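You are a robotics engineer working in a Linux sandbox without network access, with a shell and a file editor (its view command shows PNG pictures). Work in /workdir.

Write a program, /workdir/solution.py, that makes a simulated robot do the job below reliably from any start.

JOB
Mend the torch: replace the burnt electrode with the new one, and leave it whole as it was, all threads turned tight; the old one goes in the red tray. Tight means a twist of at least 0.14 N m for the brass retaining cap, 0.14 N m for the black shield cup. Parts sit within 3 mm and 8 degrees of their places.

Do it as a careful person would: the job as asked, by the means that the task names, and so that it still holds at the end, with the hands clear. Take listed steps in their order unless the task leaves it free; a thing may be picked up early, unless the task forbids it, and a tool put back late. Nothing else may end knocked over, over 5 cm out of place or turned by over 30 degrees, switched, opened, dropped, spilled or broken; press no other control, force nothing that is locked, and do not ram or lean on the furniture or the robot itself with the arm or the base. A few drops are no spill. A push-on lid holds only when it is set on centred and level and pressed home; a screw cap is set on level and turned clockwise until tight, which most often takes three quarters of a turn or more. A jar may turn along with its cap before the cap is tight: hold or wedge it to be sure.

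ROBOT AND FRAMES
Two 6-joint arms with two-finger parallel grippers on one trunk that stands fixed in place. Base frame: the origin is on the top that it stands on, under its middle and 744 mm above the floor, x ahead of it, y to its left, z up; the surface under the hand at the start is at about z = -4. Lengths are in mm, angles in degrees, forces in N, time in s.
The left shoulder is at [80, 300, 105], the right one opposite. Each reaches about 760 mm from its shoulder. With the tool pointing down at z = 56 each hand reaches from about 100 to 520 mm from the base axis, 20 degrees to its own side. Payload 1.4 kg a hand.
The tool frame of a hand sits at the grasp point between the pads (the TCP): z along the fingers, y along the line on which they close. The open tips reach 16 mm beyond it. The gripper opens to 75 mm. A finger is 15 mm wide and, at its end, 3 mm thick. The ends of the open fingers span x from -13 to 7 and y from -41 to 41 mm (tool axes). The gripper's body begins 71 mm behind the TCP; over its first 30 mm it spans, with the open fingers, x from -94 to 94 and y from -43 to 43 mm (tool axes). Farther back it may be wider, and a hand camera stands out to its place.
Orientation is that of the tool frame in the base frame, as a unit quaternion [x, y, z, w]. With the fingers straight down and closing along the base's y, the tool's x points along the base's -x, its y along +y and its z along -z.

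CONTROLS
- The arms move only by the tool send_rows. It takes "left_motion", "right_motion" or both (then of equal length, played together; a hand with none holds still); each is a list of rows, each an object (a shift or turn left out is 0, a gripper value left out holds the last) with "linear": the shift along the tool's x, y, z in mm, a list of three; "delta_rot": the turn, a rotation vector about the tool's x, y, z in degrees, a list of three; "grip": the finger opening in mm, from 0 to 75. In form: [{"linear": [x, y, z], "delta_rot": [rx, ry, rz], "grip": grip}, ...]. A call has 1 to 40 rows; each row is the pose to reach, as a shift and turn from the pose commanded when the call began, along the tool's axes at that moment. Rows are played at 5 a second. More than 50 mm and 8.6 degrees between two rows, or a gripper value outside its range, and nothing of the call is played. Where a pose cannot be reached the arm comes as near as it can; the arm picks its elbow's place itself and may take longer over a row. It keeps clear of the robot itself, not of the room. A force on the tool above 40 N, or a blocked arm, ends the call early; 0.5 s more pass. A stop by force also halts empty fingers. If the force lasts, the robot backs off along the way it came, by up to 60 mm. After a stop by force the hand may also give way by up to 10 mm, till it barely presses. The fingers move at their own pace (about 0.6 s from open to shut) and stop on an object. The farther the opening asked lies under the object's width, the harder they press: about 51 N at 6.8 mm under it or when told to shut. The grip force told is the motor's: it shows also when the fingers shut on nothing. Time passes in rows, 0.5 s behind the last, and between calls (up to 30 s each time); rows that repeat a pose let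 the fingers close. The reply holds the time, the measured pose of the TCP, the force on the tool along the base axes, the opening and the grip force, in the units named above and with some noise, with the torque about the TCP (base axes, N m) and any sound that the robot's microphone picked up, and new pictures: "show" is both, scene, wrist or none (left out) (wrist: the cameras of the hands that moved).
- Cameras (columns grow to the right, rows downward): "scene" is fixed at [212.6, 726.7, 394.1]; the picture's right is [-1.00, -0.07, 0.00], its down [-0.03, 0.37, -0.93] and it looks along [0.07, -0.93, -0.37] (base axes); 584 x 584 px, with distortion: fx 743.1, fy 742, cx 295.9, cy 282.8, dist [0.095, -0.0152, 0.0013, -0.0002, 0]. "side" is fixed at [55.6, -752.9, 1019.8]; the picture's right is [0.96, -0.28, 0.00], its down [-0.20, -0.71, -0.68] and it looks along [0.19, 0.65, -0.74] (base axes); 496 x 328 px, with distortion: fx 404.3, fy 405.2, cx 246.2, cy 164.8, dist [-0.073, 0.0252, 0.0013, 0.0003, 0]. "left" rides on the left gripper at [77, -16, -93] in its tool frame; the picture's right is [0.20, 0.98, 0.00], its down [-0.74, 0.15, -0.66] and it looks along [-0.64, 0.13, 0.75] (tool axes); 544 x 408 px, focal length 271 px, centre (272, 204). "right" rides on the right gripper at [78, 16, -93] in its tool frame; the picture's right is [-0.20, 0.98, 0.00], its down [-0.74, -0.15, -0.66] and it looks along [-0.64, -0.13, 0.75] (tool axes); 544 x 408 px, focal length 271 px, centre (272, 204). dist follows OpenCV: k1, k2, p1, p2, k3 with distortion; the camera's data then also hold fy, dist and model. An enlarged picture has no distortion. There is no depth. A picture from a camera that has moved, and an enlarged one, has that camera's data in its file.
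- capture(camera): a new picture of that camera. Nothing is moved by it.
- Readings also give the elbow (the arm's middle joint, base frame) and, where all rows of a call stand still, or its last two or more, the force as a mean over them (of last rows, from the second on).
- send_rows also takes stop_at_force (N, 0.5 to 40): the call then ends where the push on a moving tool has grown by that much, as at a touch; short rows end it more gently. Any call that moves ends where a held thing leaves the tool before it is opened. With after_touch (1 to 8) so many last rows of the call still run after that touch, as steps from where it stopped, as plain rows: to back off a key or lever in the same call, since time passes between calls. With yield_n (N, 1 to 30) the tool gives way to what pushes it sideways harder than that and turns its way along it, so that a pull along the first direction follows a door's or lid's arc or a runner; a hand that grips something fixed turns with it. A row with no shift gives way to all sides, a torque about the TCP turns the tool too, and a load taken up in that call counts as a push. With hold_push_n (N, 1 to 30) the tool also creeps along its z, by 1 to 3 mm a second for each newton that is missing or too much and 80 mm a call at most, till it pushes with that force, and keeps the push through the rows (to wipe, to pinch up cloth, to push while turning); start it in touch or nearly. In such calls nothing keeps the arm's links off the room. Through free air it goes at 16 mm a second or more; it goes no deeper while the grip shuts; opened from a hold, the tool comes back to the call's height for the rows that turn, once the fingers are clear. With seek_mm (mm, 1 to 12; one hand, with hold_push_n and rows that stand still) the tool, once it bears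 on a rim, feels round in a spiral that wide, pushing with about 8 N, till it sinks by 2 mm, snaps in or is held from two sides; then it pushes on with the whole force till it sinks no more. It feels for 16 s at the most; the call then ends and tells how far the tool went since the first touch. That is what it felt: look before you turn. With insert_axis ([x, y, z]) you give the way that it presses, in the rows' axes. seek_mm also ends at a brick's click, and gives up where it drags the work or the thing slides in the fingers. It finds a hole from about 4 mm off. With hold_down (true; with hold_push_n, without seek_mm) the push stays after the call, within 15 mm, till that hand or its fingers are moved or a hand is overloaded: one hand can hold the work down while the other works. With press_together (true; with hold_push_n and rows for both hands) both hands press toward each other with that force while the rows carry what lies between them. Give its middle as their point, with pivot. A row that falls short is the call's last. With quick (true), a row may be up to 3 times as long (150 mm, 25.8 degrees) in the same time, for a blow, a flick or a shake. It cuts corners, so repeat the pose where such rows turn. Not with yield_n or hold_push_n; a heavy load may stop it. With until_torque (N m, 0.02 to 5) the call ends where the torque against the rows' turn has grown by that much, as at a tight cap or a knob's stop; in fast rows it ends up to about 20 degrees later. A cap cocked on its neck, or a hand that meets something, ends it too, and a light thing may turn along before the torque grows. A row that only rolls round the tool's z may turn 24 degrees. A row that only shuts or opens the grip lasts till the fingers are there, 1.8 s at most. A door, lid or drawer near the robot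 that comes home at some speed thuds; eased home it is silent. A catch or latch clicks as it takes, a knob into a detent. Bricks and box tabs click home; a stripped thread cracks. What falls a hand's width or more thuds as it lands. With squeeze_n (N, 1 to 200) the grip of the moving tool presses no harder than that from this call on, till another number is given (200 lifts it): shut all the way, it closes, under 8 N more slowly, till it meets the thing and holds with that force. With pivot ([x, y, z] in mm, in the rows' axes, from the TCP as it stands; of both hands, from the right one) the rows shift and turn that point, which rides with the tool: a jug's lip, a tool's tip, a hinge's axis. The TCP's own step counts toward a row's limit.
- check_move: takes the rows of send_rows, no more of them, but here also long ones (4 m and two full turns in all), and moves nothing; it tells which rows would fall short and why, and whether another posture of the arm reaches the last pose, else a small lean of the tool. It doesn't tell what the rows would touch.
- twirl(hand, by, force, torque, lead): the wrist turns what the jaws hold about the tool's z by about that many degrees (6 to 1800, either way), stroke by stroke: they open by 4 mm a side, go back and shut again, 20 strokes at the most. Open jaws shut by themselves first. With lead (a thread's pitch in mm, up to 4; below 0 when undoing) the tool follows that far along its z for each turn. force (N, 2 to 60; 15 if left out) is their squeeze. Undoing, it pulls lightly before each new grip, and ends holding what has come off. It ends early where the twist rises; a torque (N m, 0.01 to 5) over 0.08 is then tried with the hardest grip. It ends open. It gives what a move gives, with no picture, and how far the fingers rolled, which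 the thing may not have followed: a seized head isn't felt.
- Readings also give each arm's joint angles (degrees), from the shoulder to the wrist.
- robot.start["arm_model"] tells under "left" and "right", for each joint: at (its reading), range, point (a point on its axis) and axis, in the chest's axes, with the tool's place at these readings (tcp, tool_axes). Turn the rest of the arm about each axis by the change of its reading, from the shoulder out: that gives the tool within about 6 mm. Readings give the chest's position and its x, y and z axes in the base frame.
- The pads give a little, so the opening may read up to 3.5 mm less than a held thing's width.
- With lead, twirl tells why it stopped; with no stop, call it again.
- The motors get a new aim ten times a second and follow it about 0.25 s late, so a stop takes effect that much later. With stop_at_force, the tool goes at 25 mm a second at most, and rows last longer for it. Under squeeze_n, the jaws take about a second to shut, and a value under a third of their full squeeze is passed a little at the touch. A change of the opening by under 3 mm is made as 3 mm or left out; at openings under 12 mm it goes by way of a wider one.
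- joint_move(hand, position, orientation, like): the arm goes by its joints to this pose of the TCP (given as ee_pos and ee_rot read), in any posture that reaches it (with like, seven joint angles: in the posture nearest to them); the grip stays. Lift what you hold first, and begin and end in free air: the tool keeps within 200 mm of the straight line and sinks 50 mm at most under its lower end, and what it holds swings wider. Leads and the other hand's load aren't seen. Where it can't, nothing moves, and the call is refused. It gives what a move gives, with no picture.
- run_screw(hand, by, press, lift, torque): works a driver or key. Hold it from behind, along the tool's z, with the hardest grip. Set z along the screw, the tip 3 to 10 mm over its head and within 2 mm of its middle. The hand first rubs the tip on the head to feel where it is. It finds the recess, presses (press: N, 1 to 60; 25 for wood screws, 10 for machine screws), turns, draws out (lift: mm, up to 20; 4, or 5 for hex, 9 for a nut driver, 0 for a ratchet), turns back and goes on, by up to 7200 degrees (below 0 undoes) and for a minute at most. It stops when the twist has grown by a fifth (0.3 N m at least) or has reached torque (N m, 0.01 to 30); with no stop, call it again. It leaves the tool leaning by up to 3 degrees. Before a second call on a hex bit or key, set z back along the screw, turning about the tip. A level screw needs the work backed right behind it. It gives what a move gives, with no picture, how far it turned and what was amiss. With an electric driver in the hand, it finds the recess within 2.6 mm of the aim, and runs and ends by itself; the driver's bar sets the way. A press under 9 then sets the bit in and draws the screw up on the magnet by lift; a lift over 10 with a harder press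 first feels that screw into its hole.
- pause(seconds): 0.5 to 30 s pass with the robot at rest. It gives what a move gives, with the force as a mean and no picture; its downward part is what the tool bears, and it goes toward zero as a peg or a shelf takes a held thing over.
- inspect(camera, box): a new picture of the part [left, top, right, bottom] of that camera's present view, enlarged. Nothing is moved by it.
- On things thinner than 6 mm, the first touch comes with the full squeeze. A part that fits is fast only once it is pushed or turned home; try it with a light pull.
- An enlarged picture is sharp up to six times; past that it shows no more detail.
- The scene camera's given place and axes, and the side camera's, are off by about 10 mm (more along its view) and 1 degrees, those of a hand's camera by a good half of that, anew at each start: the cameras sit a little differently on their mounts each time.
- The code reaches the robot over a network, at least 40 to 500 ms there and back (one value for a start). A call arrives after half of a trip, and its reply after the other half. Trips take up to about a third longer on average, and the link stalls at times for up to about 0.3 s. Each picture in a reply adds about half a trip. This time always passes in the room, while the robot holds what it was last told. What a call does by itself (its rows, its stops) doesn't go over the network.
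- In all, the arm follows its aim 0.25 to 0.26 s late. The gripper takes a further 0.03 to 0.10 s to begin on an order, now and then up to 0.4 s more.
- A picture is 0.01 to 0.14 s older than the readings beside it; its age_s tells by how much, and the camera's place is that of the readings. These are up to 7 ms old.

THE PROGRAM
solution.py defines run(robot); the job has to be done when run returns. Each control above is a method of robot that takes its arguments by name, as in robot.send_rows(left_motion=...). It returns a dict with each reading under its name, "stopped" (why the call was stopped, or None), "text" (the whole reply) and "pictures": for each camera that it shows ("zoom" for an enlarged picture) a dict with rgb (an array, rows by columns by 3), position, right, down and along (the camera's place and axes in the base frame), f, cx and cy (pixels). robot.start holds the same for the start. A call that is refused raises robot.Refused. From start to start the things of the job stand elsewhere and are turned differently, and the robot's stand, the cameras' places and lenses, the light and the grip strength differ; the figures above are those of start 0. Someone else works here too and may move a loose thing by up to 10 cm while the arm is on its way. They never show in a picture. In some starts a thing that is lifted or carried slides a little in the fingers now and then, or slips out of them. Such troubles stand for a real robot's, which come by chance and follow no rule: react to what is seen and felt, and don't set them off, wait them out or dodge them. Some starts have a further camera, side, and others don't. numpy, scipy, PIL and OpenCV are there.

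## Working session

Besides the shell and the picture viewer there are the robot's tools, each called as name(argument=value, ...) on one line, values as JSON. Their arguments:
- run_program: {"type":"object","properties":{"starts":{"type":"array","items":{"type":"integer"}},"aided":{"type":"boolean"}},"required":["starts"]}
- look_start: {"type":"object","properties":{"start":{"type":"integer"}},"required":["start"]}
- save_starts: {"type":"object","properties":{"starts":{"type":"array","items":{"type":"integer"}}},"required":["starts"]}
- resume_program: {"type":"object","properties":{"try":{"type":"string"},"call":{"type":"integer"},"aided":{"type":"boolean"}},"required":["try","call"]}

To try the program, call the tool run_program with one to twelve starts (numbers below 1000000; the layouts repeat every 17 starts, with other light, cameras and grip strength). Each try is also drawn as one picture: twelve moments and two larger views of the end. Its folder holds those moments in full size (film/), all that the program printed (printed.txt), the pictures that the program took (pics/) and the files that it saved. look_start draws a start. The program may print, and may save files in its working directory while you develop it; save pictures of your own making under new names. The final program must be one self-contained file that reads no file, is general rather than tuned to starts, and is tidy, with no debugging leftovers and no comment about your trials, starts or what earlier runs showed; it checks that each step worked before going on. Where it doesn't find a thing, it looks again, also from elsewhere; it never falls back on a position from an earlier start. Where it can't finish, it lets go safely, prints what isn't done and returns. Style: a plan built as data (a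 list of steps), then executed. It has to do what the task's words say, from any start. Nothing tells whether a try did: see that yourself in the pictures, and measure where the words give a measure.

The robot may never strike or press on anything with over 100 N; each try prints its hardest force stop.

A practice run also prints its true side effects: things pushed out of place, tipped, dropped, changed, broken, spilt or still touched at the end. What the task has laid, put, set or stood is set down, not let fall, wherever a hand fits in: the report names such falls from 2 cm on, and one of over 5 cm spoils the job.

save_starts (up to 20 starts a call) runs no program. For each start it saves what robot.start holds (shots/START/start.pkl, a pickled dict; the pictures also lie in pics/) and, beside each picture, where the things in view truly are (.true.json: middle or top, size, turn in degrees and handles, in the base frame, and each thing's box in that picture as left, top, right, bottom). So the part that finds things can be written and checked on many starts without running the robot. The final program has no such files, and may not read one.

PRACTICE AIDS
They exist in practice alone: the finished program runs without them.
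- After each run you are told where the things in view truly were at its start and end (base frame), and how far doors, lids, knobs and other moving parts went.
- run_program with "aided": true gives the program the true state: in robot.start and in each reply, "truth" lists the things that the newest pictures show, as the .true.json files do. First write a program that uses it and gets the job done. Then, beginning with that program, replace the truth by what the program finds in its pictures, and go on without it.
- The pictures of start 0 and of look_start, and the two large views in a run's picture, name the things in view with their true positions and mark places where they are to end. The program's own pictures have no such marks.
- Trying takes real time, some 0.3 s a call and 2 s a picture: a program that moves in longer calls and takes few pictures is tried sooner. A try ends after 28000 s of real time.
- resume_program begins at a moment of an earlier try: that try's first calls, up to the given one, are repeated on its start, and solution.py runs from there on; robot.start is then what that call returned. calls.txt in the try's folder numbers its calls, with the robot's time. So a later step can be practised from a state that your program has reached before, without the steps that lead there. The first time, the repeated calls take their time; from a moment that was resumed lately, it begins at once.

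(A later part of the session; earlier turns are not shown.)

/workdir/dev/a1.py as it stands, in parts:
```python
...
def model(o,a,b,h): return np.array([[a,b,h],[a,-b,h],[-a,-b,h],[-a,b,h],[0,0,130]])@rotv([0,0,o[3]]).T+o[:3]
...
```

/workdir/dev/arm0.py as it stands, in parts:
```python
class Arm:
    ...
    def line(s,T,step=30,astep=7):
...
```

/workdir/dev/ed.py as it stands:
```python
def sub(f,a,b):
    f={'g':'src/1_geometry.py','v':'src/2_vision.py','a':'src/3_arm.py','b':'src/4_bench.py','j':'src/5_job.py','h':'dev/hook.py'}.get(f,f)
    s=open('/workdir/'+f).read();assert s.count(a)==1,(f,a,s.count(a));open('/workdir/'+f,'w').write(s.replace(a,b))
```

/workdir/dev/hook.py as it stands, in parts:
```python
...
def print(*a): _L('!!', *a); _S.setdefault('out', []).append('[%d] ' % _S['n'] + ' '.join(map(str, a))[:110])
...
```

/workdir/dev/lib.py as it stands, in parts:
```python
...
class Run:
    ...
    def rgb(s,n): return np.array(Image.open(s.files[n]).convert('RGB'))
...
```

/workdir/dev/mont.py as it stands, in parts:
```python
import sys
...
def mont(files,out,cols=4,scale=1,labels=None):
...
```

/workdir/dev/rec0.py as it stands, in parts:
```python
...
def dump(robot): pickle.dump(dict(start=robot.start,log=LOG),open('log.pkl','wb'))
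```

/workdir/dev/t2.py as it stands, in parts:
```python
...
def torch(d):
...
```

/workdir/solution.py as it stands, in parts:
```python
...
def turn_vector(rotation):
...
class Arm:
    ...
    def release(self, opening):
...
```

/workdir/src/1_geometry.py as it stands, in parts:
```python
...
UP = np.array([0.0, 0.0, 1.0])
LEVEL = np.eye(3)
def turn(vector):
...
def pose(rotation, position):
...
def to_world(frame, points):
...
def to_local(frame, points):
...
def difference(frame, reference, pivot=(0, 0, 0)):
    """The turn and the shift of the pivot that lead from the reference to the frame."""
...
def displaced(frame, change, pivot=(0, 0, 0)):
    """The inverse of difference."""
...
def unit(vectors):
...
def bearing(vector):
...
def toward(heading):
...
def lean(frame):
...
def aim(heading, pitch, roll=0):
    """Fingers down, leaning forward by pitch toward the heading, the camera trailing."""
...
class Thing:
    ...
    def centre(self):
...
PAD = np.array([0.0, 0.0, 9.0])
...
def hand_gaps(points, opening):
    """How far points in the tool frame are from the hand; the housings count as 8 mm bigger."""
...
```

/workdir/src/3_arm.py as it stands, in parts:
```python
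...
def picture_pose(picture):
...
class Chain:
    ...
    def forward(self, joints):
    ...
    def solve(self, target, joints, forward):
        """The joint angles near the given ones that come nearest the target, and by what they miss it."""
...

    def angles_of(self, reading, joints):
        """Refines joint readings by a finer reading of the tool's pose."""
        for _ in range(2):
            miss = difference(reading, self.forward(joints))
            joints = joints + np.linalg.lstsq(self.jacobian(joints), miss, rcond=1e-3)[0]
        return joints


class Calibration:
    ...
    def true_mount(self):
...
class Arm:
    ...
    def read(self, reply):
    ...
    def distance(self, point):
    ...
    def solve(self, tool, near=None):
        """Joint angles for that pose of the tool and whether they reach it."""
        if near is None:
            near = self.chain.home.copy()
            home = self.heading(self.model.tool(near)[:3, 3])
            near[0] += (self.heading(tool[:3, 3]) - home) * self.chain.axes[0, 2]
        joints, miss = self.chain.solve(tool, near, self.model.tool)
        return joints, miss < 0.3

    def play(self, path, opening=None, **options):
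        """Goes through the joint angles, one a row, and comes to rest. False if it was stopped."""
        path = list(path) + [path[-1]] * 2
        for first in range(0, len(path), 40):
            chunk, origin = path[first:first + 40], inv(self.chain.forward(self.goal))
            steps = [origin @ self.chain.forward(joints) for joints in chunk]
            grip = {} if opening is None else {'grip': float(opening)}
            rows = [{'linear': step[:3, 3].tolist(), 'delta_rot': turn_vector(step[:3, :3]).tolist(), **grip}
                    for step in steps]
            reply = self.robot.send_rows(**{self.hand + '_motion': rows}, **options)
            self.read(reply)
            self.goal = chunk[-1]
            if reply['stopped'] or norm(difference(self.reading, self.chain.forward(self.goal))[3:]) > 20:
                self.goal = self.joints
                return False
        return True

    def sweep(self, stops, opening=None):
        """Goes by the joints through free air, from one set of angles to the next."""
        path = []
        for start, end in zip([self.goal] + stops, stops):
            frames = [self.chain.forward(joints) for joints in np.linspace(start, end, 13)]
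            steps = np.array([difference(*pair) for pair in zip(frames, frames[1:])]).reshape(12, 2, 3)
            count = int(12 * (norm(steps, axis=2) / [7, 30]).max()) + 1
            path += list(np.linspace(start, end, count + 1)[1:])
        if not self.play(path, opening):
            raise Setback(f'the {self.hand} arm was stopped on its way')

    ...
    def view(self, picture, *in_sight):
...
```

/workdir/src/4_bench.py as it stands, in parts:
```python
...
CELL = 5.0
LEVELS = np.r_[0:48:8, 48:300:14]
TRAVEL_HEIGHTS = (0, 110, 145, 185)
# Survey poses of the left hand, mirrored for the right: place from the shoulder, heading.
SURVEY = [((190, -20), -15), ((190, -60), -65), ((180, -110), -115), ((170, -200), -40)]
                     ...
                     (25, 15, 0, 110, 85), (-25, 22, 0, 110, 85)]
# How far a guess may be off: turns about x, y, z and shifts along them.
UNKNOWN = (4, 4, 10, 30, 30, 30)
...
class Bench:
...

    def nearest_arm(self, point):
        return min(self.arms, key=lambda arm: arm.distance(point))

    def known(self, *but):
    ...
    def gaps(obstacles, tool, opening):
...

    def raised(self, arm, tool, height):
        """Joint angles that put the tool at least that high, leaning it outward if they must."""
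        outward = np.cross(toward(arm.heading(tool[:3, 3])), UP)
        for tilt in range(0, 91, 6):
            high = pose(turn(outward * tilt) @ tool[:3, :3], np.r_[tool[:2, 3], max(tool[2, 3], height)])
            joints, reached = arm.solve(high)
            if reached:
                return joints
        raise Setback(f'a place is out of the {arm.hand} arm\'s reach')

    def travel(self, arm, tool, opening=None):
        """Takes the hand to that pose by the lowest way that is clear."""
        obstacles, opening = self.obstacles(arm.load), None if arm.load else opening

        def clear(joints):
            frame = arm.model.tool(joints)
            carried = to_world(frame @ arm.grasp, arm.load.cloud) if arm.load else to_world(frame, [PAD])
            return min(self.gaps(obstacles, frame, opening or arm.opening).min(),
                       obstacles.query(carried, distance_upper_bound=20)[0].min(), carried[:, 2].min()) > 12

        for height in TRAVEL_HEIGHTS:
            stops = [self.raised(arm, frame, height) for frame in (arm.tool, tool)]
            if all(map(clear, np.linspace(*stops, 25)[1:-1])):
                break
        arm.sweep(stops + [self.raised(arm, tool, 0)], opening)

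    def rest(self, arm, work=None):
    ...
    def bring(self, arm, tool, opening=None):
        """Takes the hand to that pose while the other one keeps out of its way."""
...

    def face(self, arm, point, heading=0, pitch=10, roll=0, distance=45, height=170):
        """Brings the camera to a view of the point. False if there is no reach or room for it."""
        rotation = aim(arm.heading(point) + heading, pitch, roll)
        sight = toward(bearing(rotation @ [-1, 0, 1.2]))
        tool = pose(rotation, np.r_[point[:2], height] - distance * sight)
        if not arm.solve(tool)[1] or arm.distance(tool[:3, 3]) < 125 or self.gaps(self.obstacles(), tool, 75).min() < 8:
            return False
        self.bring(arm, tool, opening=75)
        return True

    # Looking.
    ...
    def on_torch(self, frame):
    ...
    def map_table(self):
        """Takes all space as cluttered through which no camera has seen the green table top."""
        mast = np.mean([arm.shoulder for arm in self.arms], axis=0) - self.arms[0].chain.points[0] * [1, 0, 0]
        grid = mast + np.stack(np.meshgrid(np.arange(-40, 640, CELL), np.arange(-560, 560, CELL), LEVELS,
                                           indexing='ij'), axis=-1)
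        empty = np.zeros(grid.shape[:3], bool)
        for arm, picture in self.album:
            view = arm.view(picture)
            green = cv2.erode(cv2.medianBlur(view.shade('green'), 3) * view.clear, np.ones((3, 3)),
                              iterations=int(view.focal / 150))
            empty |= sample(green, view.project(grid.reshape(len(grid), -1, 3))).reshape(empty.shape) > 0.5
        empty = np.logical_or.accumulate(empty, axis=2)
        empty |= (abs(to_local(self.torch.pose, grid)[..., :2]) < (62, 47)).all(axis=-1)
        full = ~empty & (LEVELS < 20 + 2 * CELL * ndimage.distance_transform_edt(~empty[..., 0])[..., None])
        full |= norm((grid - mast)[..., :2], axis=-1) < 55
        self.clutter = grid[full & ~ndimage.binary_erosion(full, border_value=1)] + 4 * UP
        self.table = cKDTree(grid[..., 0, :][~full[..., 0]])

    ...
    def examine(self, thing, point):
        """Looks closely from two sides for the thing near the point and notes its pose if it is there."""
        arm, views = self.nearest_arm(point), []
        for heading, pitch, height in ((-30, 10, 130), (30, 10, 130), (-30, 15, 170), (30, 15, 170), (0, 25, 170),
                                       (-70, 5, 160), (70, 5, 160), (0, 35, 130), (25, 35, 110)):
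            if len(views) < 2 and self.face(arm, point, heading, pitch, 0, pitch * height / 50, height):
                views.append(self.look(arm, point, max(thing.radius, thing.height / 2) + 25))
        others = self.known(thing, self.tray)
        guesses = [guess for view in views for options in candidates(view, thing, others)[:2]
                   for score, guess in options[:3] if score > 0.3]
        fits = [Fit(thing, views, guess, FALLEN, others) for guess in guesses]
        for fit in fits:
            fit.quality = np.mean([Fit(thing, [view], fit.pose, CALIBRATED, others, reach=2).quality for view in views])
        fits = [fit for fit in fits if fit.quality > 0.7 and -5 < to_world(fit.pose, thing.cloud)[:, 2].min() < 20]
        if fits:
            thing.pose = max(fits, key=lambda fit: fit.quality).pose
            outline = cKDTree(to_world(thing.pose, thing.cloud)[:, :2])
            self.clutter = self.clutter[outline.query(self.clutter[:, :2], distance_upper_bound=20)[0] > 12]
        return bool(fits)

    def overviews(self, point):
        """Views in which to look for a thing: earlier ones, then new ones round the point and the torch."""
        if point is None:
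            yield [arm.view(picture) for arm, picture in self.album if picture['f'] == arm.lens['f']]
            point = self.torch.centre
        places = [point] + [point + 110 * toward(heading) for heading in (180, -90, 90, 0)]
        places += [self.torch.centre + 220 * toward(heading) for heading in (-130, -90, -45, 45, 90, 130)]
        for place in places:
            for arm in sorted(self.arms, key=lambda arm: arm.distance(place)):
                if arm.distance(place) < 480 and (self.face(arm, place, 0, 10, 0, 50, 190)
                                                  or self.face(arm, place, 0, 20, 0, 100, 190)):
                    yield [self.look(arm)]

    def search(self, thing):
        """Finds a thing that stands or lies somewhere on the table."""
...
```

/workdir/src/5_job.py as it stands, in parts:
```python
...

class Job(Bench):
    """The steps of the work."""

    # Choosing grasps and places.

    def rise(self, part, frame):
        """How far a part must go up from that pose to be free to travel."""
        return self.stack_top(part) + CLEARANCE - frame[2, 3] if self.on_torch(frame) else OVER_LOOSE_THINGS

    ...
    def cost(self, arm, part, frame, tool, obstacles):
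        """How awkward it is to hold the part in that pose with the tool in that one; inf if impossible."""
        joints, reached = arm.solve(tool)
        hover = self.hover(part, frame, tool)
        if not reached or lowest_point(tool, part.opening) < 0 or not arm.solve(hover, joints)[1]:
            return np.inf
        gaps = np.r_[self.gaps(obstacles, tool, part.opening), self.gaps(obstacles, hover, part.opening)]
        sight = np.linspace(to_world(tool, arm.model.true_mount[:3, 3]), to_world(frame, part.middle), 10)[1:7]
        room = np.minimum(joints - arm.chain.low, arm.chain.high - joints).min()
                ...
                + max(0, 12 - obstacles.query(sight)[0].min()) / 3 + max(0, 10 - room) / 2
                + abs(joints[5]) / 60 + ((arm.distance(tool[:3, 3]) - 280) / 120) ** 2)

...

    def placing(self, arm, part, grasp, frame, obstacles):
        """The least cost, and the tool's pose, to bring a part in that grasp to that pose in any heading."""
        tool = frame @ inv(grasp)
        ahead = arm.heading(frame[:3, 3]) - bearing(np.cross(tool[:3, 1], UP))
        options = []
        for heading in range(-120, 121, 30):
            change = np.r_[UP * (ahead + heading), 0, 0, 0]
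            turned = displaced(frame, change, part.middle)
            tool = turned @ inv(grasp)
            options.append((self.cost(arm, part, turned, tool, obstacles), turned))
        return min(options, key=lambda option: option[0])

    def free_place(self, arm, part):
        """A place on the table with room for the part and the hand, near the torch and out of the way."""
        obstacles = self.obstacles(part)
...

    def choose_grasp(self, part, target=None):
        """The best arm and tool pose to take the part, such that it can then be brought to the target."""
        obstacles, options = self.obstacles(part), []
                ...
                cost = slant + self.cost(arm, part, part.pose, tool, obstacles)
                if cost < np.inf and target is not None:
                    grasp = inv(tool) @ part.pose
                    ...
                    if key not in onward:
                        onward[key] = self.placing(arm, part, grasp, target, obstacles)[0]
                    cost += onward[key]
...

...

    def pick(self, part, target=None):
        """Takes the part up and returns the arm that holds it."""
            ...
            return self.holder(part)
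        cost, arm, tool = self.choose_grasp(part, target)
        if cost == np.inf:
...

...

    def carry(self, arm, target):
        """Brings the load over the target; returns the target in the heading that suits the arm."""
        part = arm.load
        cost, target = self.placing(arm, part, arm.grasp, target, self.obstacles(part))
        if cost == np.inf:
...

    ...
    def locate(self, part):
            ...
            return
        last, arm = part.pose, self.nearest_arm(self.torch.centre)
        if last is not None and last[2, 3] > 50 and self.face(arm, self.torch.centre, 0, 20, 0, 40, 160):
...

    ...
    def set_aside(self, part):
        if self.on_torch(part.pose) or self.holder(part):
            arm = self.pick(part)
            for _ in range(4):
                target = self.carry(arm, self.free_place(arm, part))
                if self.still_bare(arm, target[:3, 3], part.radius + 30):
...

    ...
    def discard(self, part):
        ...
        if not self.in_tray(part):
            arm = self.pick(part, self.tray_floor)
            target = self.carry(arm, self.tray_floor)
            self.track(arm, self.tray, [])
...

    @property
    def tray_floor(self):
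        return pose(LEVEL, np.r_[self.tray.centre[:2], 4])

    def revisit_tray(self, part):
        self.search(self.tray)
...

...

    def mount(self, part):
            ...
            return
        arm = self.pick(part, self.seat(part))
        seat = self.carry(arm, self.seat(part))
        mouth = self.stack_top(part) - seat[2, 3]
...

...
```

```bash
cd /workdir && cp -r src dev/src_v2 && cat > /tmp/e.py <<'E'
exec(open('/workdir/dev/ed.py').read())
sub('a','''    def angles_of(self, reading, joints):''','''    def clears_body(self, joints):
        """Whether the hand keeps off the arm's own foot and upper arm, and off the robot's mast."""
        links = self.links(joints)
        shoulder, elbow = to_world(links[0], self.points[1]), to_world(links[1], self.points[2])
        bones = (self.points[0] * [1, 1, 0], shoulder), (shoulder, elbow), (0 * UP, 150 * UP)
        body = np.vstack([np.linspace(*ends, 12) for ends in bones])
        return hand_gaps(to_local(links[-1] @ self.tool, body), 50).min() > 52

    def angles_of(self, reading, joints):''')
sub('a','''        return joints, miss < 0.3
''','''        return joints, miss < 0.3 and self.chain.clears_body(joints)
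''')
sub('a','''            if reply['stopped'] or norm(difference(self.reading, self.chain.forward(self.goal))[3:]) > 20:
                self.goal = self.joints
                return False
''','''            if reply['stopped'] or norm(difference(self.reading, self.chain.forward(self.goal))[3:]) > 20:
                if reply['stopped'] or norm(self.force) < 12:
                    self.goal = self.joints
                return False
''')
sub('b','''TRAVEL_HEIGHTS = (0, 110, 145, 185)
''','''# Ways to travel, the shortest first: least height, greatest distance from the shoulder.
ROUTES = ((0, 999), (110, 999), (145, 999), (185, 999), (185, 280), (185, 200))
''')
sub('b','''# How far a guess may be off''','''# Close views of a loose thing, the best first: heading from the arm's own, pitch, height.
CLOSE_VIEWS = [(-30, 10, 130), (30, 10, 130), (-30, 15, 170), (30, 15, 170), (0, 25, 170), (-70, 5, 160),
               (70, 5, 160), (0, 35, 130), (25, 35, 110), (-25, 35, 110), (0, 35, 70)]
# How far a guess may be off''')
sub('b','''    def raised(self, arm, tool, height):
        """Joint angles that put the tool at least that high, leaning it outward if they must."""
        outward = np.cross(toward(arm.heading(tool[:3, 3])), UP)
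        for tilt in range(0, 91, 6):
            high = pose(turn(outward * tilt) @ tool[:3, :3], np.r_[tool[:2, 3], max(tool[2, 3], height)])
            joints, reached = arm.solve(high)
''','''    def raised(self, arm, tool, height, reach=999):
        """Joint angles that put the tool at least that high and within that reach, leaning it if they must."""
        outward = toward(arm.heading(tool[:3, 3]))
        place = arm.shoulder + outward * min(arm.distance(tool[:3, 3]), reach) + UP * max(tool[2, 3], height)
        for tilt in range(0, 91, 6):
            joints, reached = arm.solve(pose(turn(np.cross(outward, UP) * tilt) @ tool[:3, :3], place))
''')
sub('b','''        """Takes the hand to that pose by the lowest way that is clear."""
        obstacles, opening = self.obstacles(arm.load), None if arm.load else opening

        def clear(joints):
            frame = arm.model.tool(joints)
            carried = to_world(frame @ arm.grasp, arm.load.cloud) if arm.load else to_world(frame, [PAD])
            return min(self.gaps(obstacles, frame, opening or arm.opening).min(),
                       obstacles.query(carried, distance_upper_bound=20)[0].min(), carried[:, 2].min()) > 12

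        for height in TRAVEL_HEIGHTS:
            stops = [self.raised(arm, frame, height) for frame in (arm.tool, tool)]
            if all(map(clear, np.linspace(*stops, 25)[1:-1])):
                break
        arm.sweep(stops + [self.raised(arm, tool, 0)], opening)
''','''        """Takes the hand to that pose by the shortest way that is clear."""
        obstacles, opening = self.obstacles(arm.load), None if arm.load else opening

        def tightness(joints):
            frame = arm.model.tool(joints)
            carried = to_world(frame @ arm.grasp, arm.load.cloud) if arm.load else to_world(frame, [PAD])
            return 12 - min(12, self.gaps(obstacles, frame, opening or arm.opening).min(),
                            obstacles.query(carried, distance_upper_bound=20)[0].min(), carried[:, 2].min())

        options = []
        for height, reach in ROUTES:
            stops = [self.raised(arm, arm.tool, height), self.raised(arm, arm.tool, height, reach),
                     self.raised(arm, tool, height, reach), self.raised(arm, tool, height)]
            options.append((sum(map(tightness, np.linspace(stops[1], stops[2], 25)[1:-1])), stops))
            if not options[-1][0]:
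                break
        arm.sweep(min(options, key=lambda option: option[0])[1] + [self.raised(arm, tool, 0)], opening)
''')
sub('a','''            count = int(12 * (norm(steps, axis=2) / [7, 30]).max()) + 1
            path += list(np.linspace(start, end, count + 1)[1:])
        if not self.play(path, opening):''','''            count = int(12 * (norm(steps, axis=2) / [7, 30]).max() + 0.99)
            path += list(np.linspace(start, end, count + 1)[1:])
        if not self.play(path or stops[-1:], opening):''')
sub('b','''    def face(self, arm, point, heading=0, pitch=10, roll=0, distance=45, height=170):
        """Brings the camera to a view of the point. False if there is no reach or room for it."""
        rotation = aim(arm.heading(point) + heading, pitch, roll)
        sight = toward(bearing(rotation @ [-1, 0, 1.2]))
        tool = pose(rotation, np.r_[point[:2], height] - distance * sight)
        if not arm.solve(tool)[1] or arm.distance(tool[:3, 3]) < 125 or self.gaps(self.obstacles(), tool, 75).min() < 8:
            return False
        self.bring(arm, tool, opening=75)
        return True
''','''    def face(self, arm, point, heading, pitch, roll, distance, height, unlike=()):
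        """Brings the camera to a view of the point. False if there is no reach or room for it,
        or if it would show no more than the views that it is to be unlike."""
        rotation = aim(arm.heading(point) + heading, pitch, roll)
        tool = pose(rotation, np.r_[point[:2], height] - distance * toward(bearing(rotation @ [-1, 0, 1.2])))
        sight = unit(to_world(tool, arm.model.true_mount[:3, 3]) - point)
        if (any(sight @ unit(view.eye - point) > 0.92 for view in unlike) or not arm.solve(tool)[1]
                or not 125 < arm.distance(tool[:3, 3]) < 440 or self.gaps(self.obstacles(), tool, 75).min() < 8):
            return False
        self.bring(arm, tool, opening=75)
        return True
''')
sub('b','''        """Takes all space as cluttered through which no camera has seen the green table top."""''',
'''        """Takes all space as cluttered through which no camera has seen the green table top.

        From its edge that faces the torch, a thing is taken to rise no steeper than a leaning board.
        """''')
sub('b','''        full = ~empty & (LEVELS < 20 + 2 * CELL * ndimage.distance_transform_edt(~empty[..., 0])[..., None])
''','''        cells = grid[:, :, 0, :2]
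        ways = (cells - cells[0, 0]) / CELL + unit(self.torch.centre[:2] - cells) * np.arange(30)[:, None, None, None]
        covered = ndimage.map_coordinates(~empty[..., 0], np.moveaxis(ways, -1, 0), order=0)
        full = ~empty & (LEVELS < 20 + 2 * CELL * np.cumprod(covered, axis=0).sum(axis=0)[..., None])
''')
sub('b','''        arm, views = self.nearest_arm(point), []
        for heading, pitch, height in ((-30, 10, 130), (30, 10, 130), (-30, 15, 170), (30, 15, 170), (0, 25, 170),
                                       (-70, 5, 160), (70, 5, 160), (0, 35, 130), (25, 35, 110)):
            if len(views) < 2 and self.face(arm, point, heading, pitch, 0, pitch * height / 50, height):
''','''        views = []
        for arm, (heading, pitch, height) in itertools.product(self.by_distance(point), CLOSE_VIEWS):
            if len(views) < 2 and self.face(arm, point, heading, pitch, 0, pitch * height / 50, height, views):
''')
sub('b','''    def nearest_arm(self, point):
        return min(self.arms, key=lambda arm: arm.distance(point))
''','''    def by_distance(self, point):
        return sorted(self.arms, key=lambda arm: arm.distance(point))
''')
sub('b','''            for arm in sorted(self.arms, key=lambda arm: arm.distance(place)):''','''            for arm in self.by_distance(place):''')
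sub('j','self.nearest_arm(self.torch.centre)','self.by_distance(self.torch.centre)[0]')
sub('b','''                   for score, guess in options[:3] if score > 0.3]''','''                   for rank, (score, guess) in enumerate(options)
                   if score > 0.3 and (rank < 3 or np.allclose(guess[:3, :3], LEVEL))]''')
sub('b','''            thing.pose = max(fits, key=lambda fit: fit.quality).pose''','''            thing.pose = max(fits, key=lambda fit: fit.quality + 0.05 * (lean(fit.pose) < 10)).pose''')

sub('j','''    def placing(self, arm, part, grasp, frame, obstacles):
        """The least cost, and the tool's pose, to bring a part in that grasp to that pose in any heading."""
        tool = frame @ inv(grasp)
        ahead = arm.heading(frame[:3, 3]) - bearing(np.cross(tool[:3, 1], UP))
        options = []
        for heading in range(-120, 121, 30):
            change = np.r_[UP * (ahead + heading), 0, 0, 0]
            turned = displaced(frame, change, part.middle)
            tool = turned @ inv(grasp)
            options.append((self.cost(arm, part, turned, tool, obstacles), turned))
        return min(options, key=lambda option: option[0])
''','''    def placing(self, arm, part, grasp, targets, obstacles):
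        """Of the targets (cost, pose), each in any heading, the best for a part in that grasp."""
        best = np.inf, None
        for cost, frame in sorted(targets, key=lambda target: target[0]):
            ahead = arm.heading(frame[:3, 3]) - bearing(np.cross((frame @ inv(grasp))[:3, 1], UP))
            for heading in (0, 30, -30, 60, -60, 90, -90, 120, -120):
                if cost + stretch(arm, frame) + abs(heading) / 80 < best[0]:
                    turned = displaced(frame, np.r_[UP * (ahead + heading), 0, 0, 0], part.middle)
                    total = cost + self.cost(arm, part, turned, turned @ inv(grasp), obstacles)
                    if total < best[0]:
                        best = total, turned
        return best
''')
s=open('/workdir/src/5_job.py').read()
a=s.index('    def free_place(');b=s.index('    def choose_grasp(')
s=s[:a]+'''    def free_places(self, part):
        """Targets on the table with room for the part, cheaper near the torch and away from other things."""
        places = self.table.data[::3]
        room = cKDTree(self.obstacles(part).data[:, :2]).query(places[:, :2])[0] - part.radius
        costs = np.maximum(45 - room, 0) / 5 + norm((places - self.torch.centre)[:, :2], axis=1) / 70
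        for other in self.parts:
            if other is not part and other.pose is not None and not self.on_torch(other.pose):
                costs += np.maximum(65 + part.height / 2 - norm((places - other.centre)[:, :2], axis=1), 0) / 20
        costs[room < 15] = np.inf
        targets = []
        while len(targets) < 40 and costs.min() < np.inf:
            place = places[np.argmin(costs)]
            targets.append((costs.min(), pose(LEVEL, place)))
            costs[norm(places - place, axis=1) < 30] = np.inf
        return targets

'''+s[b:]
open('/workdir/src/5_job.py','w').write(s)
sub('j','''class Job(Bench):''','''def stretch(arm, frame):
    """A cost for working far from the middle of the arm's reach."""
    return ((arm.distance(frame[:3, 3]) - 280) / 120) ** 2


class Job(Bench):''')
sub('j',"abs(joints[5]) / 60 + ((arm.distance(tool[:3, 3]) - 280) / 120) ** 2)","abs(joints[5]) / 60 + stretch(arm, frame))")
sub('j','''    def choose_grasp(self, part, target=None):
        """The best arm and tool pose to take the part, such that it can then be brought to the target."""''','''    def choose_grasp(self, part, targets):
        """The best arm and tool pose to take the part, such that it can then be brought to a target."""''')
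sub('j',"if cost < np.inf and target is not None:","if cost < np.inf:")
sub('j',"self.placing(arm, part, grasp, target, obstacles)[0]","self.placing(arm, part, grasp, targets, obstacles)[0]")
sub('j',"def pick(self, part, target=None):","def pick(self, part, targets):")
sub('j',"self.choose_grasp(part, target)","self.choose_grasp(part, targets)")
sub('j','''    def carry(self, arm, target):
        """Brings the load over the target; returns the target in the heading that suits the arm."""''','''    def carry(self, arm, targets):
        """Brings the load over the best target; returns that in the heading which suits the arm."""''')
sub('j',"self.placing(arm, part, arm.grasp, target, self.obstacles(part))","self.placing(arm, part, arm.grasp, targets, self.obstacles(part))")
sub('j','''            arm = self.pick(part)
            for _ in range(4):
                target = self.carry(arm, self.free_place(arm, part))''','''            arm = self.pick(part, self.free_places(part))
            for _ in range(4):
                target = self.carry(arm, self.free_places(part))''')
sub('j','''            arm = self.pick(part, self.tray_floor)
            target = self.carry(arm, self.tray_floor)''','''            floor = [(0, pose(LEVEL, np.r_[self.tray.centre[:2], 4]))]
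            arm = self.pick(part, floor)
            target = self.carry(arm, floor)''')
sub('j','''    @property
    def tray_floor(self):
        return pose(LEVEL, np.r_[self.tray.centre[:2], 4])

''','')
sub('j','''        arm = self.pick(part, self.seat(part))
        seat = self.carry(arm, self.seat(part))''','''        arm = self.pick(part, [(0, self.seat(part))])
        seat = self.carry(arm, [(0, self.seat(part))])''')
E
python3 /tmp/e.py && cat > dev/plan.py <<'E'
# plan.py RUNS: rebuild the map and plan all grasps offline
exec(open('/workdir/dev/lib.py').read())
import re
def rebuild(name):
    R=Run(name);D=R.D
    class Rb: start=D['start']
    J=Job(Rb)
    for a,(m,e,g) in zip(J.arms,D['cal']): a.model.mount,a.model.errors,a.gains=m,e,g
    J.torch.pose=J.whole_torch.pose=D['poses']['torch'];J.axis=J.torch.pose[:2,3]
    nmap=int([l for l in open(R.dir+'/log.txt') if 'map_table' in l][0][1:].split()[0])
    op={}
    for n,(nm,kw,r) in enumerate(R.rec[:nmap],1):
        for a in J.arms:
            if a.hand+'_ee_pos' in r: a.read(r)
        if nm in('capture','inspect'):
            a=J.arms[kw['camera']=='right'];p=list(r['pictures'].values())[0]
            if nm=='inspect' and R.rec[n-2][0]=='capture' or a.opening<40: continue
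            J.album.append((a,{**p,'rgb':R.rgb(n),'joints':a.chain.angles_of(picture_pose(p)@inv(a.model.mount),a.joints),'opening':a.opening}))
    J.map_table()
    for p in J.parts: p.pose=J.seat(p,True)
    for k in('tray','new'):
        ms=[m for m in R.meas if m['thing']==k and m['guess'] is None and m['q']]
        th=J.things[k];th.pose=ms[0]['T']
        if k=='new' and lean(th.pose)>20: th.pose=pose(LEVEL,J.torch.pose[:3,3]+[-132.5,42.6,0])
        o=cKDTree(to_world(th.pose,th.cloud)[:,:2]);J.clutter=J.clutter[o.query(J.clutter[:,:2],distance_upper_bound=20)[0]>12]
    return J
if __name__=='__main__':
  ims=[];lab=[]
  for name in sys.argv[1:]:
    J=rebuild(name);im=np.zeros((300,480,3),np.uint8);px=lambda p:(int(240-p[1]/2),int(285-p[0]/2))
    for p in J.table.data: cv2.circle(im,px(p),2,(60,110,60),-1)
    c=J.clutter;c=c[np.argsort(c[:,2])]
    for p in c: k=int(min(255,60+p[2]*.7));cv2.circle(im,px(p),1,(k,k,k),-1)
    cv2.circle(im,px(J.torch.centre),14,(0,80,255),-1);cv2.circle(im,px(J.tray.centre),18,(255,0,0),1);cv2.circle(im,px(J.things['new'].centre),4,(255,128,0),-1)
    out=[];t0=time.time()
    for k,to in [(k,'park') for k in('cup','cap','nozzle','ring')]+[('burnt','tray')]+[(k,'seat') for k in('new','ring','nozzle','cap','cup')]:
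        p=J.things[k]
        T=J.free_places(p) if to=='park' else [(0,J.seat(p))] if to=='seat' else [(0,pose(LEVEL,np.r_[J.tray.centre[:2],4]))]
        cost,arm,tool=J.choose_grasp(p,T);g=inv(tool)@p.pose;g0=J.gaps(cKDTree(J.clutter),tool,p.opening).min()
        c2,F=J.placing(arm,p,g,T,J.obstacles(p));p.pose=F;t2=F@inv(g)
        out.append('%s:%s%.0f/%.0f'%(k[:3],arm.hand[0],cost,min(g0,J.gaps(cKDTree(J.clutter),t2,p.opening).min())))
        if to=='park':
            cv2.circle(im,px(p.centre),int(p.radius/2),(255,255,0) if arm.hand=='right' else (0,255,255),1);cv2.line(im,px(p.centre),px(to_world(t2,[40,0,0])),(255,255,255))
    print(name,*out,'%.0fs'%(time.time()-t0));ims.append(im);lab.append(name)
  mont(ims,'/workdir/v/b.png',4,.85,lab)
E
python3 dev/plan.py 13_0 13_1 13_2 14_3 13_5 13_6 14_7 14_8 14_9 14_10 14_11 12_12 14_13 14_14 14_15 14_16
```

```text
13_0 cup:l2/94 cap:l4/35 noz:l5/31 rin:l6/28 bur:l5/41 new:l6/31 rin:l4/28 noz:l2/31 cap:l1/35 cup:l1/94 4s
13_1 cup:r3/58 cap:r5/60 noz:r5/99 rin:r7/20 bur:l6/39 new:r5/29 rin:r4/20 noz:r4/99 cap:r2/60 cup:r1/58 5s
13_2 cup:r2/47 cap:l4/76 noz:r4/19 rin:r6/22 bur:l5/43 new:r7/21 rin:r4/22 noz:r3/19 cap:l2/76 cup:r1/47 5s
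14_3 cup:r2/24 cap:r4/25 noz:l5/52 rin:r6/19 bur:l5/33 new:r6/20 rin:r5/19 noz:l3/52 cap:r1/25 cup:r0/24 6s
13_5 cup:l3/21 cap:l4/17 noz:l4/25 rin:l5/19 bur:l6/30 new:r5/25 rin:l4/19 noz:l3/25 cap:l1/17 cup:l1/21 5s
13_6 cup:r2/22 cap:l4/35 noz:r4/18 rin:l6/49 bur:l5/35 new:r6/25 rin:l4/49 noz:r2/18 cap:l2/46 cup:r0/22 5s
14_7 cup:r2/58 cap:r5/24 noz:r5/26 rin:r7/23 bur:r6/28 new:r5/29 rin:r5/23 noz:r4/26 cap:r1/24 cup:r1/58 5s
14_8 cup:r2/40 cap:l4/40 noz:r5/24 rin:r7/29 bur:l5/42 new:r10/2 rin:r4/29 noz:r3/24 cap:l2/40 cup:r1/40 5s
14_9 cup:r2/29 cap:l5/22 noz:l6/18 rin:r7/18 bur:l5/34 new:r5/45 rin:r3/18 noz:l2/18 cap:l2/22 cup:l1/31 6s
14_10 cup:r3/20 cap:l4/35 noz:r5/20 rin:r6/19 bur:l5/32 new:r5/40 rin:r3/19 noz:r3/21 cap:l2/45 cup:r1/20 5s
14_11 cup:l3/51 cap:l4/52 noz:l4/55 rin:l6/52 bur:l32/-8 new:r6/48 rin:l4/52 noz:l3/55 cap:l2/52 cup:l1/52 4sTraceback (most recent call last):
  File "/workdir/dev/plan.py", line 30, in <module>
    J=rebuild(name);im=np.zeros((300,480,3),np.uint8);px=lambda p:(int(240-p[1]/2),int(285-p[0]/2))
  File "/workdir/dev/plan.py", line 10, in rebuild
    nmap=int([l for l in open(R.dir+'/log.txt') if 'map_table' in l][0][1:].split()[0])
             ~~~~~~~~~~~~~~~~~~~~~~~~~~~~~~~~~~~~~~~~~~~~~~~~~~~~~~~^^^
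IndexError: list index out of range
```

View /workdir/v/b.png

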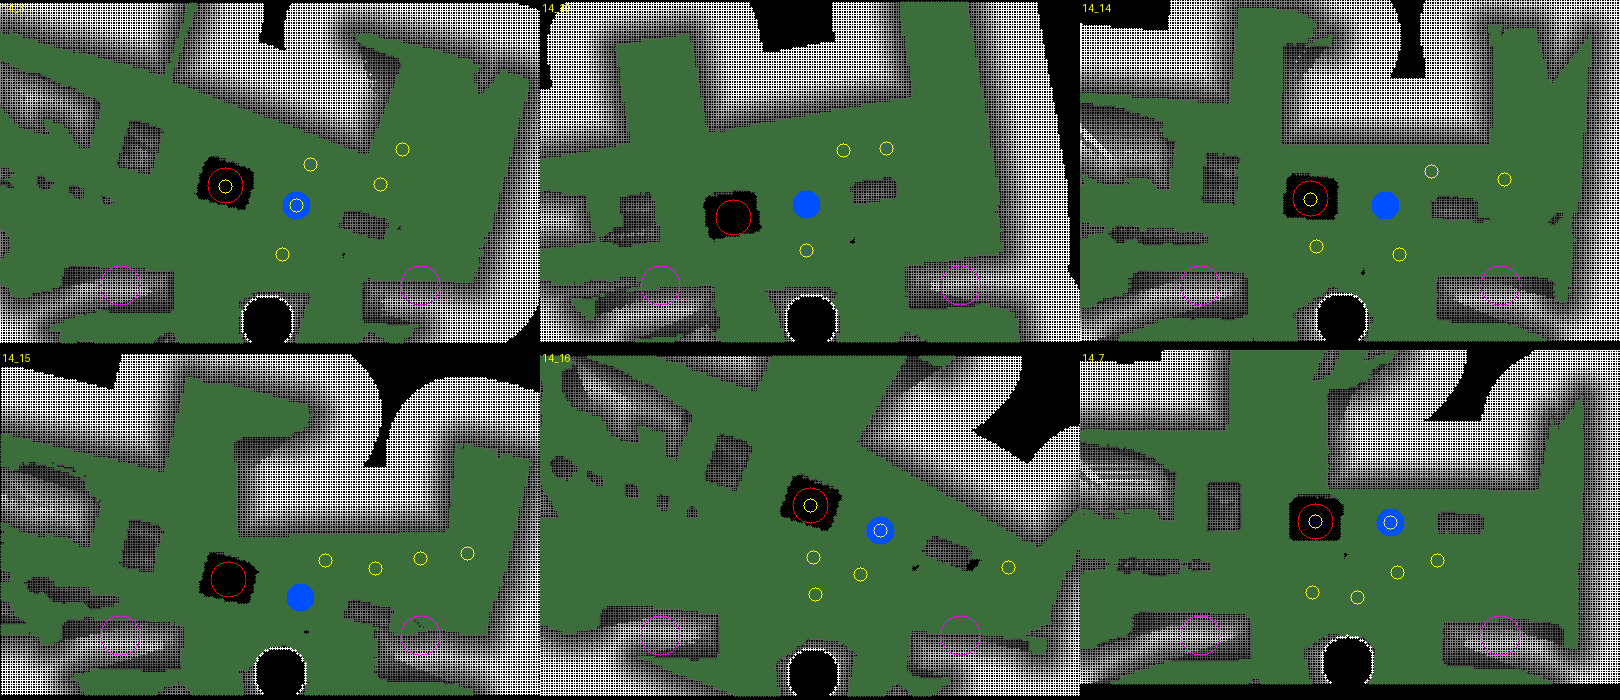

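```bash
cd /workdir && python3 dev/plan.py 14_3 13_5 14_8 14_9 14_10 14_11 14_13 14_14 14_15 14_16 13_2 13_6 | tail -6
```

```text
14_13 cup:r3/34 cap:r4/38 noz:r5/23 rin:r6/18 bur:l5/39 new:r5/38 rin:r3/18 noz:r3/23 cap:r2/38 cup:r1/34 6s
14_14 cup:r4/21 cap:r5/22 noz:r5/32 rin:r7/29 bur:r6/32 new:r35/-0 rin:r3/29 noz:r2/32 cap:r2/22 cup:r1/21 7s
14_15 cup:r3/25 cap:r6/17 noz:l6/25 rin:l8/26 bur:l5/22 new:linf/-8 rin:l4/26 noz:l4/25 cap:r3/17 cup:r1/25 10s
14_16 cup:r2/85 cap:r5/33 noz:r5/21 rin:r6/30 bur:r6/31 new:r5/18 rin:r3/30 noz:r2/21 cap:r2/33 cup:r0/85 5s
13_2 cup:r2/47 cap:l4/76 noz:r4/19 rin:r6/22 bur:l5/43 new:r7/21 rin:r4/22 noz:r3/19 cap:l2/76 cup:r1/47 6s
13_6 cup:r2/22 cap:l4/35 noz:r4/18 rin:l6/49 bur:l5/35 new:r6/25 rin:l4/49 noz:r2/18 cap:l2/46 cup:r0/22 5s
```

View /workdir/v/b.png

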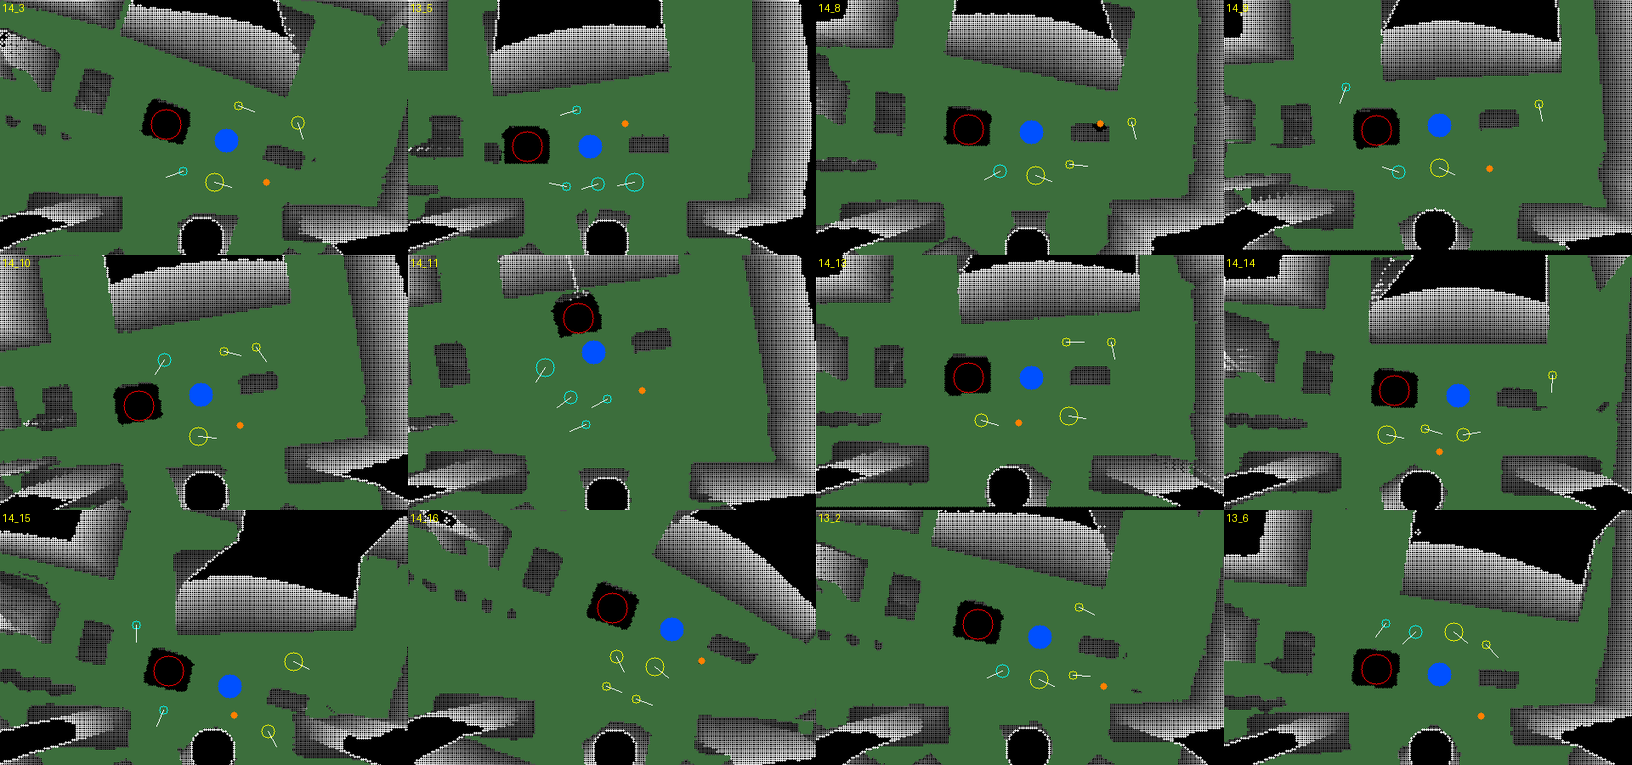

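```bash
cd /workdir && cat src/[1-9]_*.py > solution.py && cat >> solution.py <<'E'

def run(robot):
    import re, pickle
    job = Job(robot); arm = job.arms[1]; out = []
    sh = arm.shoulder
    arm.sweep([job.raised(arm, pose(aim(0, 10), sh + [200, 0, 190]), 0)])
    origin = inv(arm.chain.forward(arm.goal))
    def probe(tag, tools):
        steps = [origin @ t for t in tools]
        rows = [{'linear': s[:3, 3].tolist(), 'delta_rot': turn_vector(s[:3, :3]).tolist()} for s in steps]
        try: text = robot.check_move(right_motion=rows)['text']
        except Exception as e: text = 'REFUSED ' + str(e)
        out.append((tag, tools, text))
    for opening in (75, 36):
        arm.release(opening)
        for y in (-80, -40, 0, 40):
            for heading, pitch in [(80, 10), (80, 30), (80, 45), (50, 20), (20, 20), (-10, 10), (120, 30), (160, 30)]:
                for z in (30, 110):
                    if opening == 36 or y == -40:
                        probe(('mast', heading, pitch, z, y, opening), [pose(aim(heading, pitch), [x, y, z]) for x in np.linspace(176, 20, 40)])
    pickle.dump(dict(out=out, start={**robot.start, 'pictures': None}), open('probe.pkl', 'wb'))
E
python3 -c "import solution"
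```

```text
(no output)
```

run_program(starts=[0], aided=true)

```text
start 0: the program ran to its end; ended at 16 s after 83 calls; force stops 0; side effects: none; picture: runs/016_start0/film.png
truly, at the start (base frame, mm): new electrode middle [409.0, 85.0, 16.0], turned -2.0 degrees; black shield cup middle [338.0, 55.0, 92.0], turned -79.0 degrees; red tray top [308.0, 202.0, 0.0], turned -79.0 degrees; blue inlet guide middle [326.0, 392.0, 14.0], turned -168.0 degrees; red tray middle [308.0, 202.0, 8.0], turned -79.0 degrees; brass outlet guide middle [266.0, 384.0, 14.0], turned 12.0 degrees; torch leaflet middle [556.0, 120.0, 129.0], turned -74.0 degrees; yellow axle cap middle [172.0, 398.0, 4.0], turned 101.0 degrees; red pivot cap middle [160.0, 457.0, 4.0], turned 101.0 degrees; feed drive leaflet middle [499.0, 638.0, 129.0], turned -79.0 degrees
truly, at the end (base frame, mm): new electrode middle [409.0, 85.0, 16.0], turned -2.0 degrees; black shield cup middle [338.0, 55.0, 92.0], turned -79.0 degrees; red tray top [308.0, 202.0, 0.0], turned -79.0 degrees; blue inlet guide middle [326.0, 392.0, 14.0], turned -168.0 degrees; red tray middle [308.0, 202.0, 8.0], turned -79.0 degrees; brass outlet guide middle [266.0, 384.0, 14.0], turned 12.0 degrees; torch leaflet middle [556.0, 120.0, 129.0], turned -74.0 degrees; yellow axle cap middle [172.0, 398.0, 4.0], turned 101.0 degrees; red pivot cap middle [160.0, 457.0, 4.0], turned 101.0 degrees; feed drive leaflet middle [499.0, 638.0, 129.0], turned -79.0 degrees
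```

```bash
cd /workdir && cat > dev/probe2.py <<'E'
exec(open('/workdir/dev/lib.py').read())
import re
D=pickle.load(open('/workdir/runs/016_start0/probe.pkl','rb'))
B=[];rows={}
for tag,tools,text in D['out']:
    g=re.search(r'\(row (\d+): ([^;]*)',text)
    if not g or 'body' not in g[2]: rows.setdefault((tag[5],tag[4],tag[3]),[]).append('  -  ');continue
    k=int(g[1])-1;T=tools[max(k-1,0)];B.append((T,tag[5]))
    gap=hand_gaps(to_local(T,np.linspace(0*UP,400*UP,60)),tag[5]).min()
    rows.setdefault((tag[5],tag[4],tag[3]),[]).append('%3.0f/%2.0f'%(T[0,3],gap))
for k,v in rows.items(): print(k,*v)
E
python3 dev/probe2.py
```

```text
(75, -40, 30)  96/40  92/36 108/54  96/38  84/14 128/ 9  76/19  56/13
(75, -40, 110)  56/ 1  60/ 5  60/11  60/10  48/-6 100/-8  40/ 1  24/-8
(36, -80, 30)  60/13   -   176/131  32/16  40/29   -     -    24/ 8
(36, -80, 110)  24/-8   -     -     -     -     -     -     -  
(36, -40, 30)  72/18  72/18 108/54  76/24  72/ 3 128/ 9  68/15  64/20
(36, -40, 110)  32/-8  24/-8   -    36/-7  32/-8 100/-8  40/ 1  32/-8
(36, 0, 30)  84/23  84/23  88/27  84/ 5 152/14  88/-8  84/13  76/18
(36, 0, 110)  52/-8  52/-8  48/-8  48/-8 116/-0  60/-8  52/-8  44/-8
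(36, 40, 30)  72/15  80/12  88/20 112/19 152/14  64/11  72/22  76/ 9
(36, 40, 110)   -    44/-8  52/-8  44/-8 120/-8  32/-8  32/-8  36/-8
```

```bash
cd /workdir && sed -i 's/np.linspace(0\*UP,400\*UP,60)/np.linspace(0*UP,float(sys.argv[1])*UP,20)/' dev/probe2.py && python3 dev/probe2.py 30; echo; python3 dev/probe2.py 70; cat > /tmp/m.py <<'E'
exec(open('/workdir/dev/lib.py').read())
import json
ims=[]
for s in (3,14,15):
    c=json.load(open(f'shots/{s}/pics/000_scene.json'));im=np.array(Image.open(f'shots/{s}/pics/000_scene.png').convert('RGB'))
    if s==3: print(c)
    Rm=np.array([c['right'],c['down'],c['along']]);K=np.array([[c.get('fx',c.get('f')),0,c['cx']],[0,c['fy'],c['cy']],[0,0,1]])
    pr=lambda P:cv2.projectPoints((np.array(P,float)-c['position'])@Rm.T,np.zeros(3),np.zeros(3),K,np.array(c['dist']))[0][:,0]
    for r,z in[(52,0),(52,50),(42,80),(30,115)]:
        for u in pr([toward(h)*r+UP*z for h in range(0,360,8)]): cv2.circle(im,tuple(u.round().astype(int)),1,(0,255,255),-1)
    u=pr([[0,0,80]])[0].astype(int);ims.append(cv2.resize(cv2.getRectSubPix(im,(240,240),(float(u[0]),float(u[1]))),(400,400)))
mont(ims,'/workdir/v/a.png',3,1,['3','14','15'])
E
python3 /tmp/m.py
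```

```text
(75, -40, 30)  96/60  92/58 108/73  96/57  84/54 128/60  76/61  56/58
(75, -40, 110)  56/72  60/73  60/73  60/71  48/73 100/123  40/84  24/72
(36, -80, 30)  60/77   -   176/163  32/63  40/64   -     -    24/60
(36, -80, 110)  24/95   -     -     -     -     -     -     -  
(36, -40, 30)  72/57  72/59 108/93  76/59  72/53 128/60  68/60  64/62
(36, -40, 110)  32/73  24/72   -    36/71  32/71 100/122  40/81  32/75
(36, 0, 30)  84/59  84/57  88/60  84/55 152/47  88/57  84/60  76/60
(36, 0, 110)  52/71  52/72  48/72  48/73 116/115  60/86  52/72  44/74
(36, 40, 30)  72/57  80/50  88/41 112/45 152/51  64/53  72/59  76/63
(36, 40, 110)   -    44/83  52/90  44/88 120/115  32/72  32/73  36/72

(75, -40, 30)  96/48  92/50 108/70  96/40  84/30 128/27  76/61  56/58
(75, -40, 110)  56/40  60/42  60/42  60/40  48/42 100/94  40/56  24/38
(36, -80, 30)  60/40   -   176/148  32/45  40/39   -     -    24/55
(36, -80, 110)  24/74   -     -     -     -     -     -     -  
(36, -40, 30)  72/37  72/48 108/76  76/34  72/21 128/27  68/60  64/62
(36, -40, 110)  32/41  24/38   -    36/40  32/40 100/94  40/52  32/43
(36, 0, 30)  84/34  84/34  88/39  84/22 152/25  88/18  84/53  76/60
(36, 0, 110)  52/39  52/41  48/40  48/43 116/76  60/63  52/40  44/41
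(36, 40, 30)  72/32  80/17  88/20 112/21 152/31  64/28  72/40  76/58
(36, 40, 110)   -    44/57  52/58  44/65 120/76  32/41  32/42  36/41
{'position': [-311.8, -561.0, 426.6], 'right': [0.6834, -0.7301, 0.0], 'down': [-0.2272, -0.2126, -0.9504], 'along': [0.6939, 0.6494, -0.3111], 'f': 598.5, 'cx': 295.9, 'cy': 282.8, 'fy': 597.5, 'dist': [0.095, -0.0152, 0.0013, -0.0002, 0], 'model': 'radial', 'age_s': 0.051}
```

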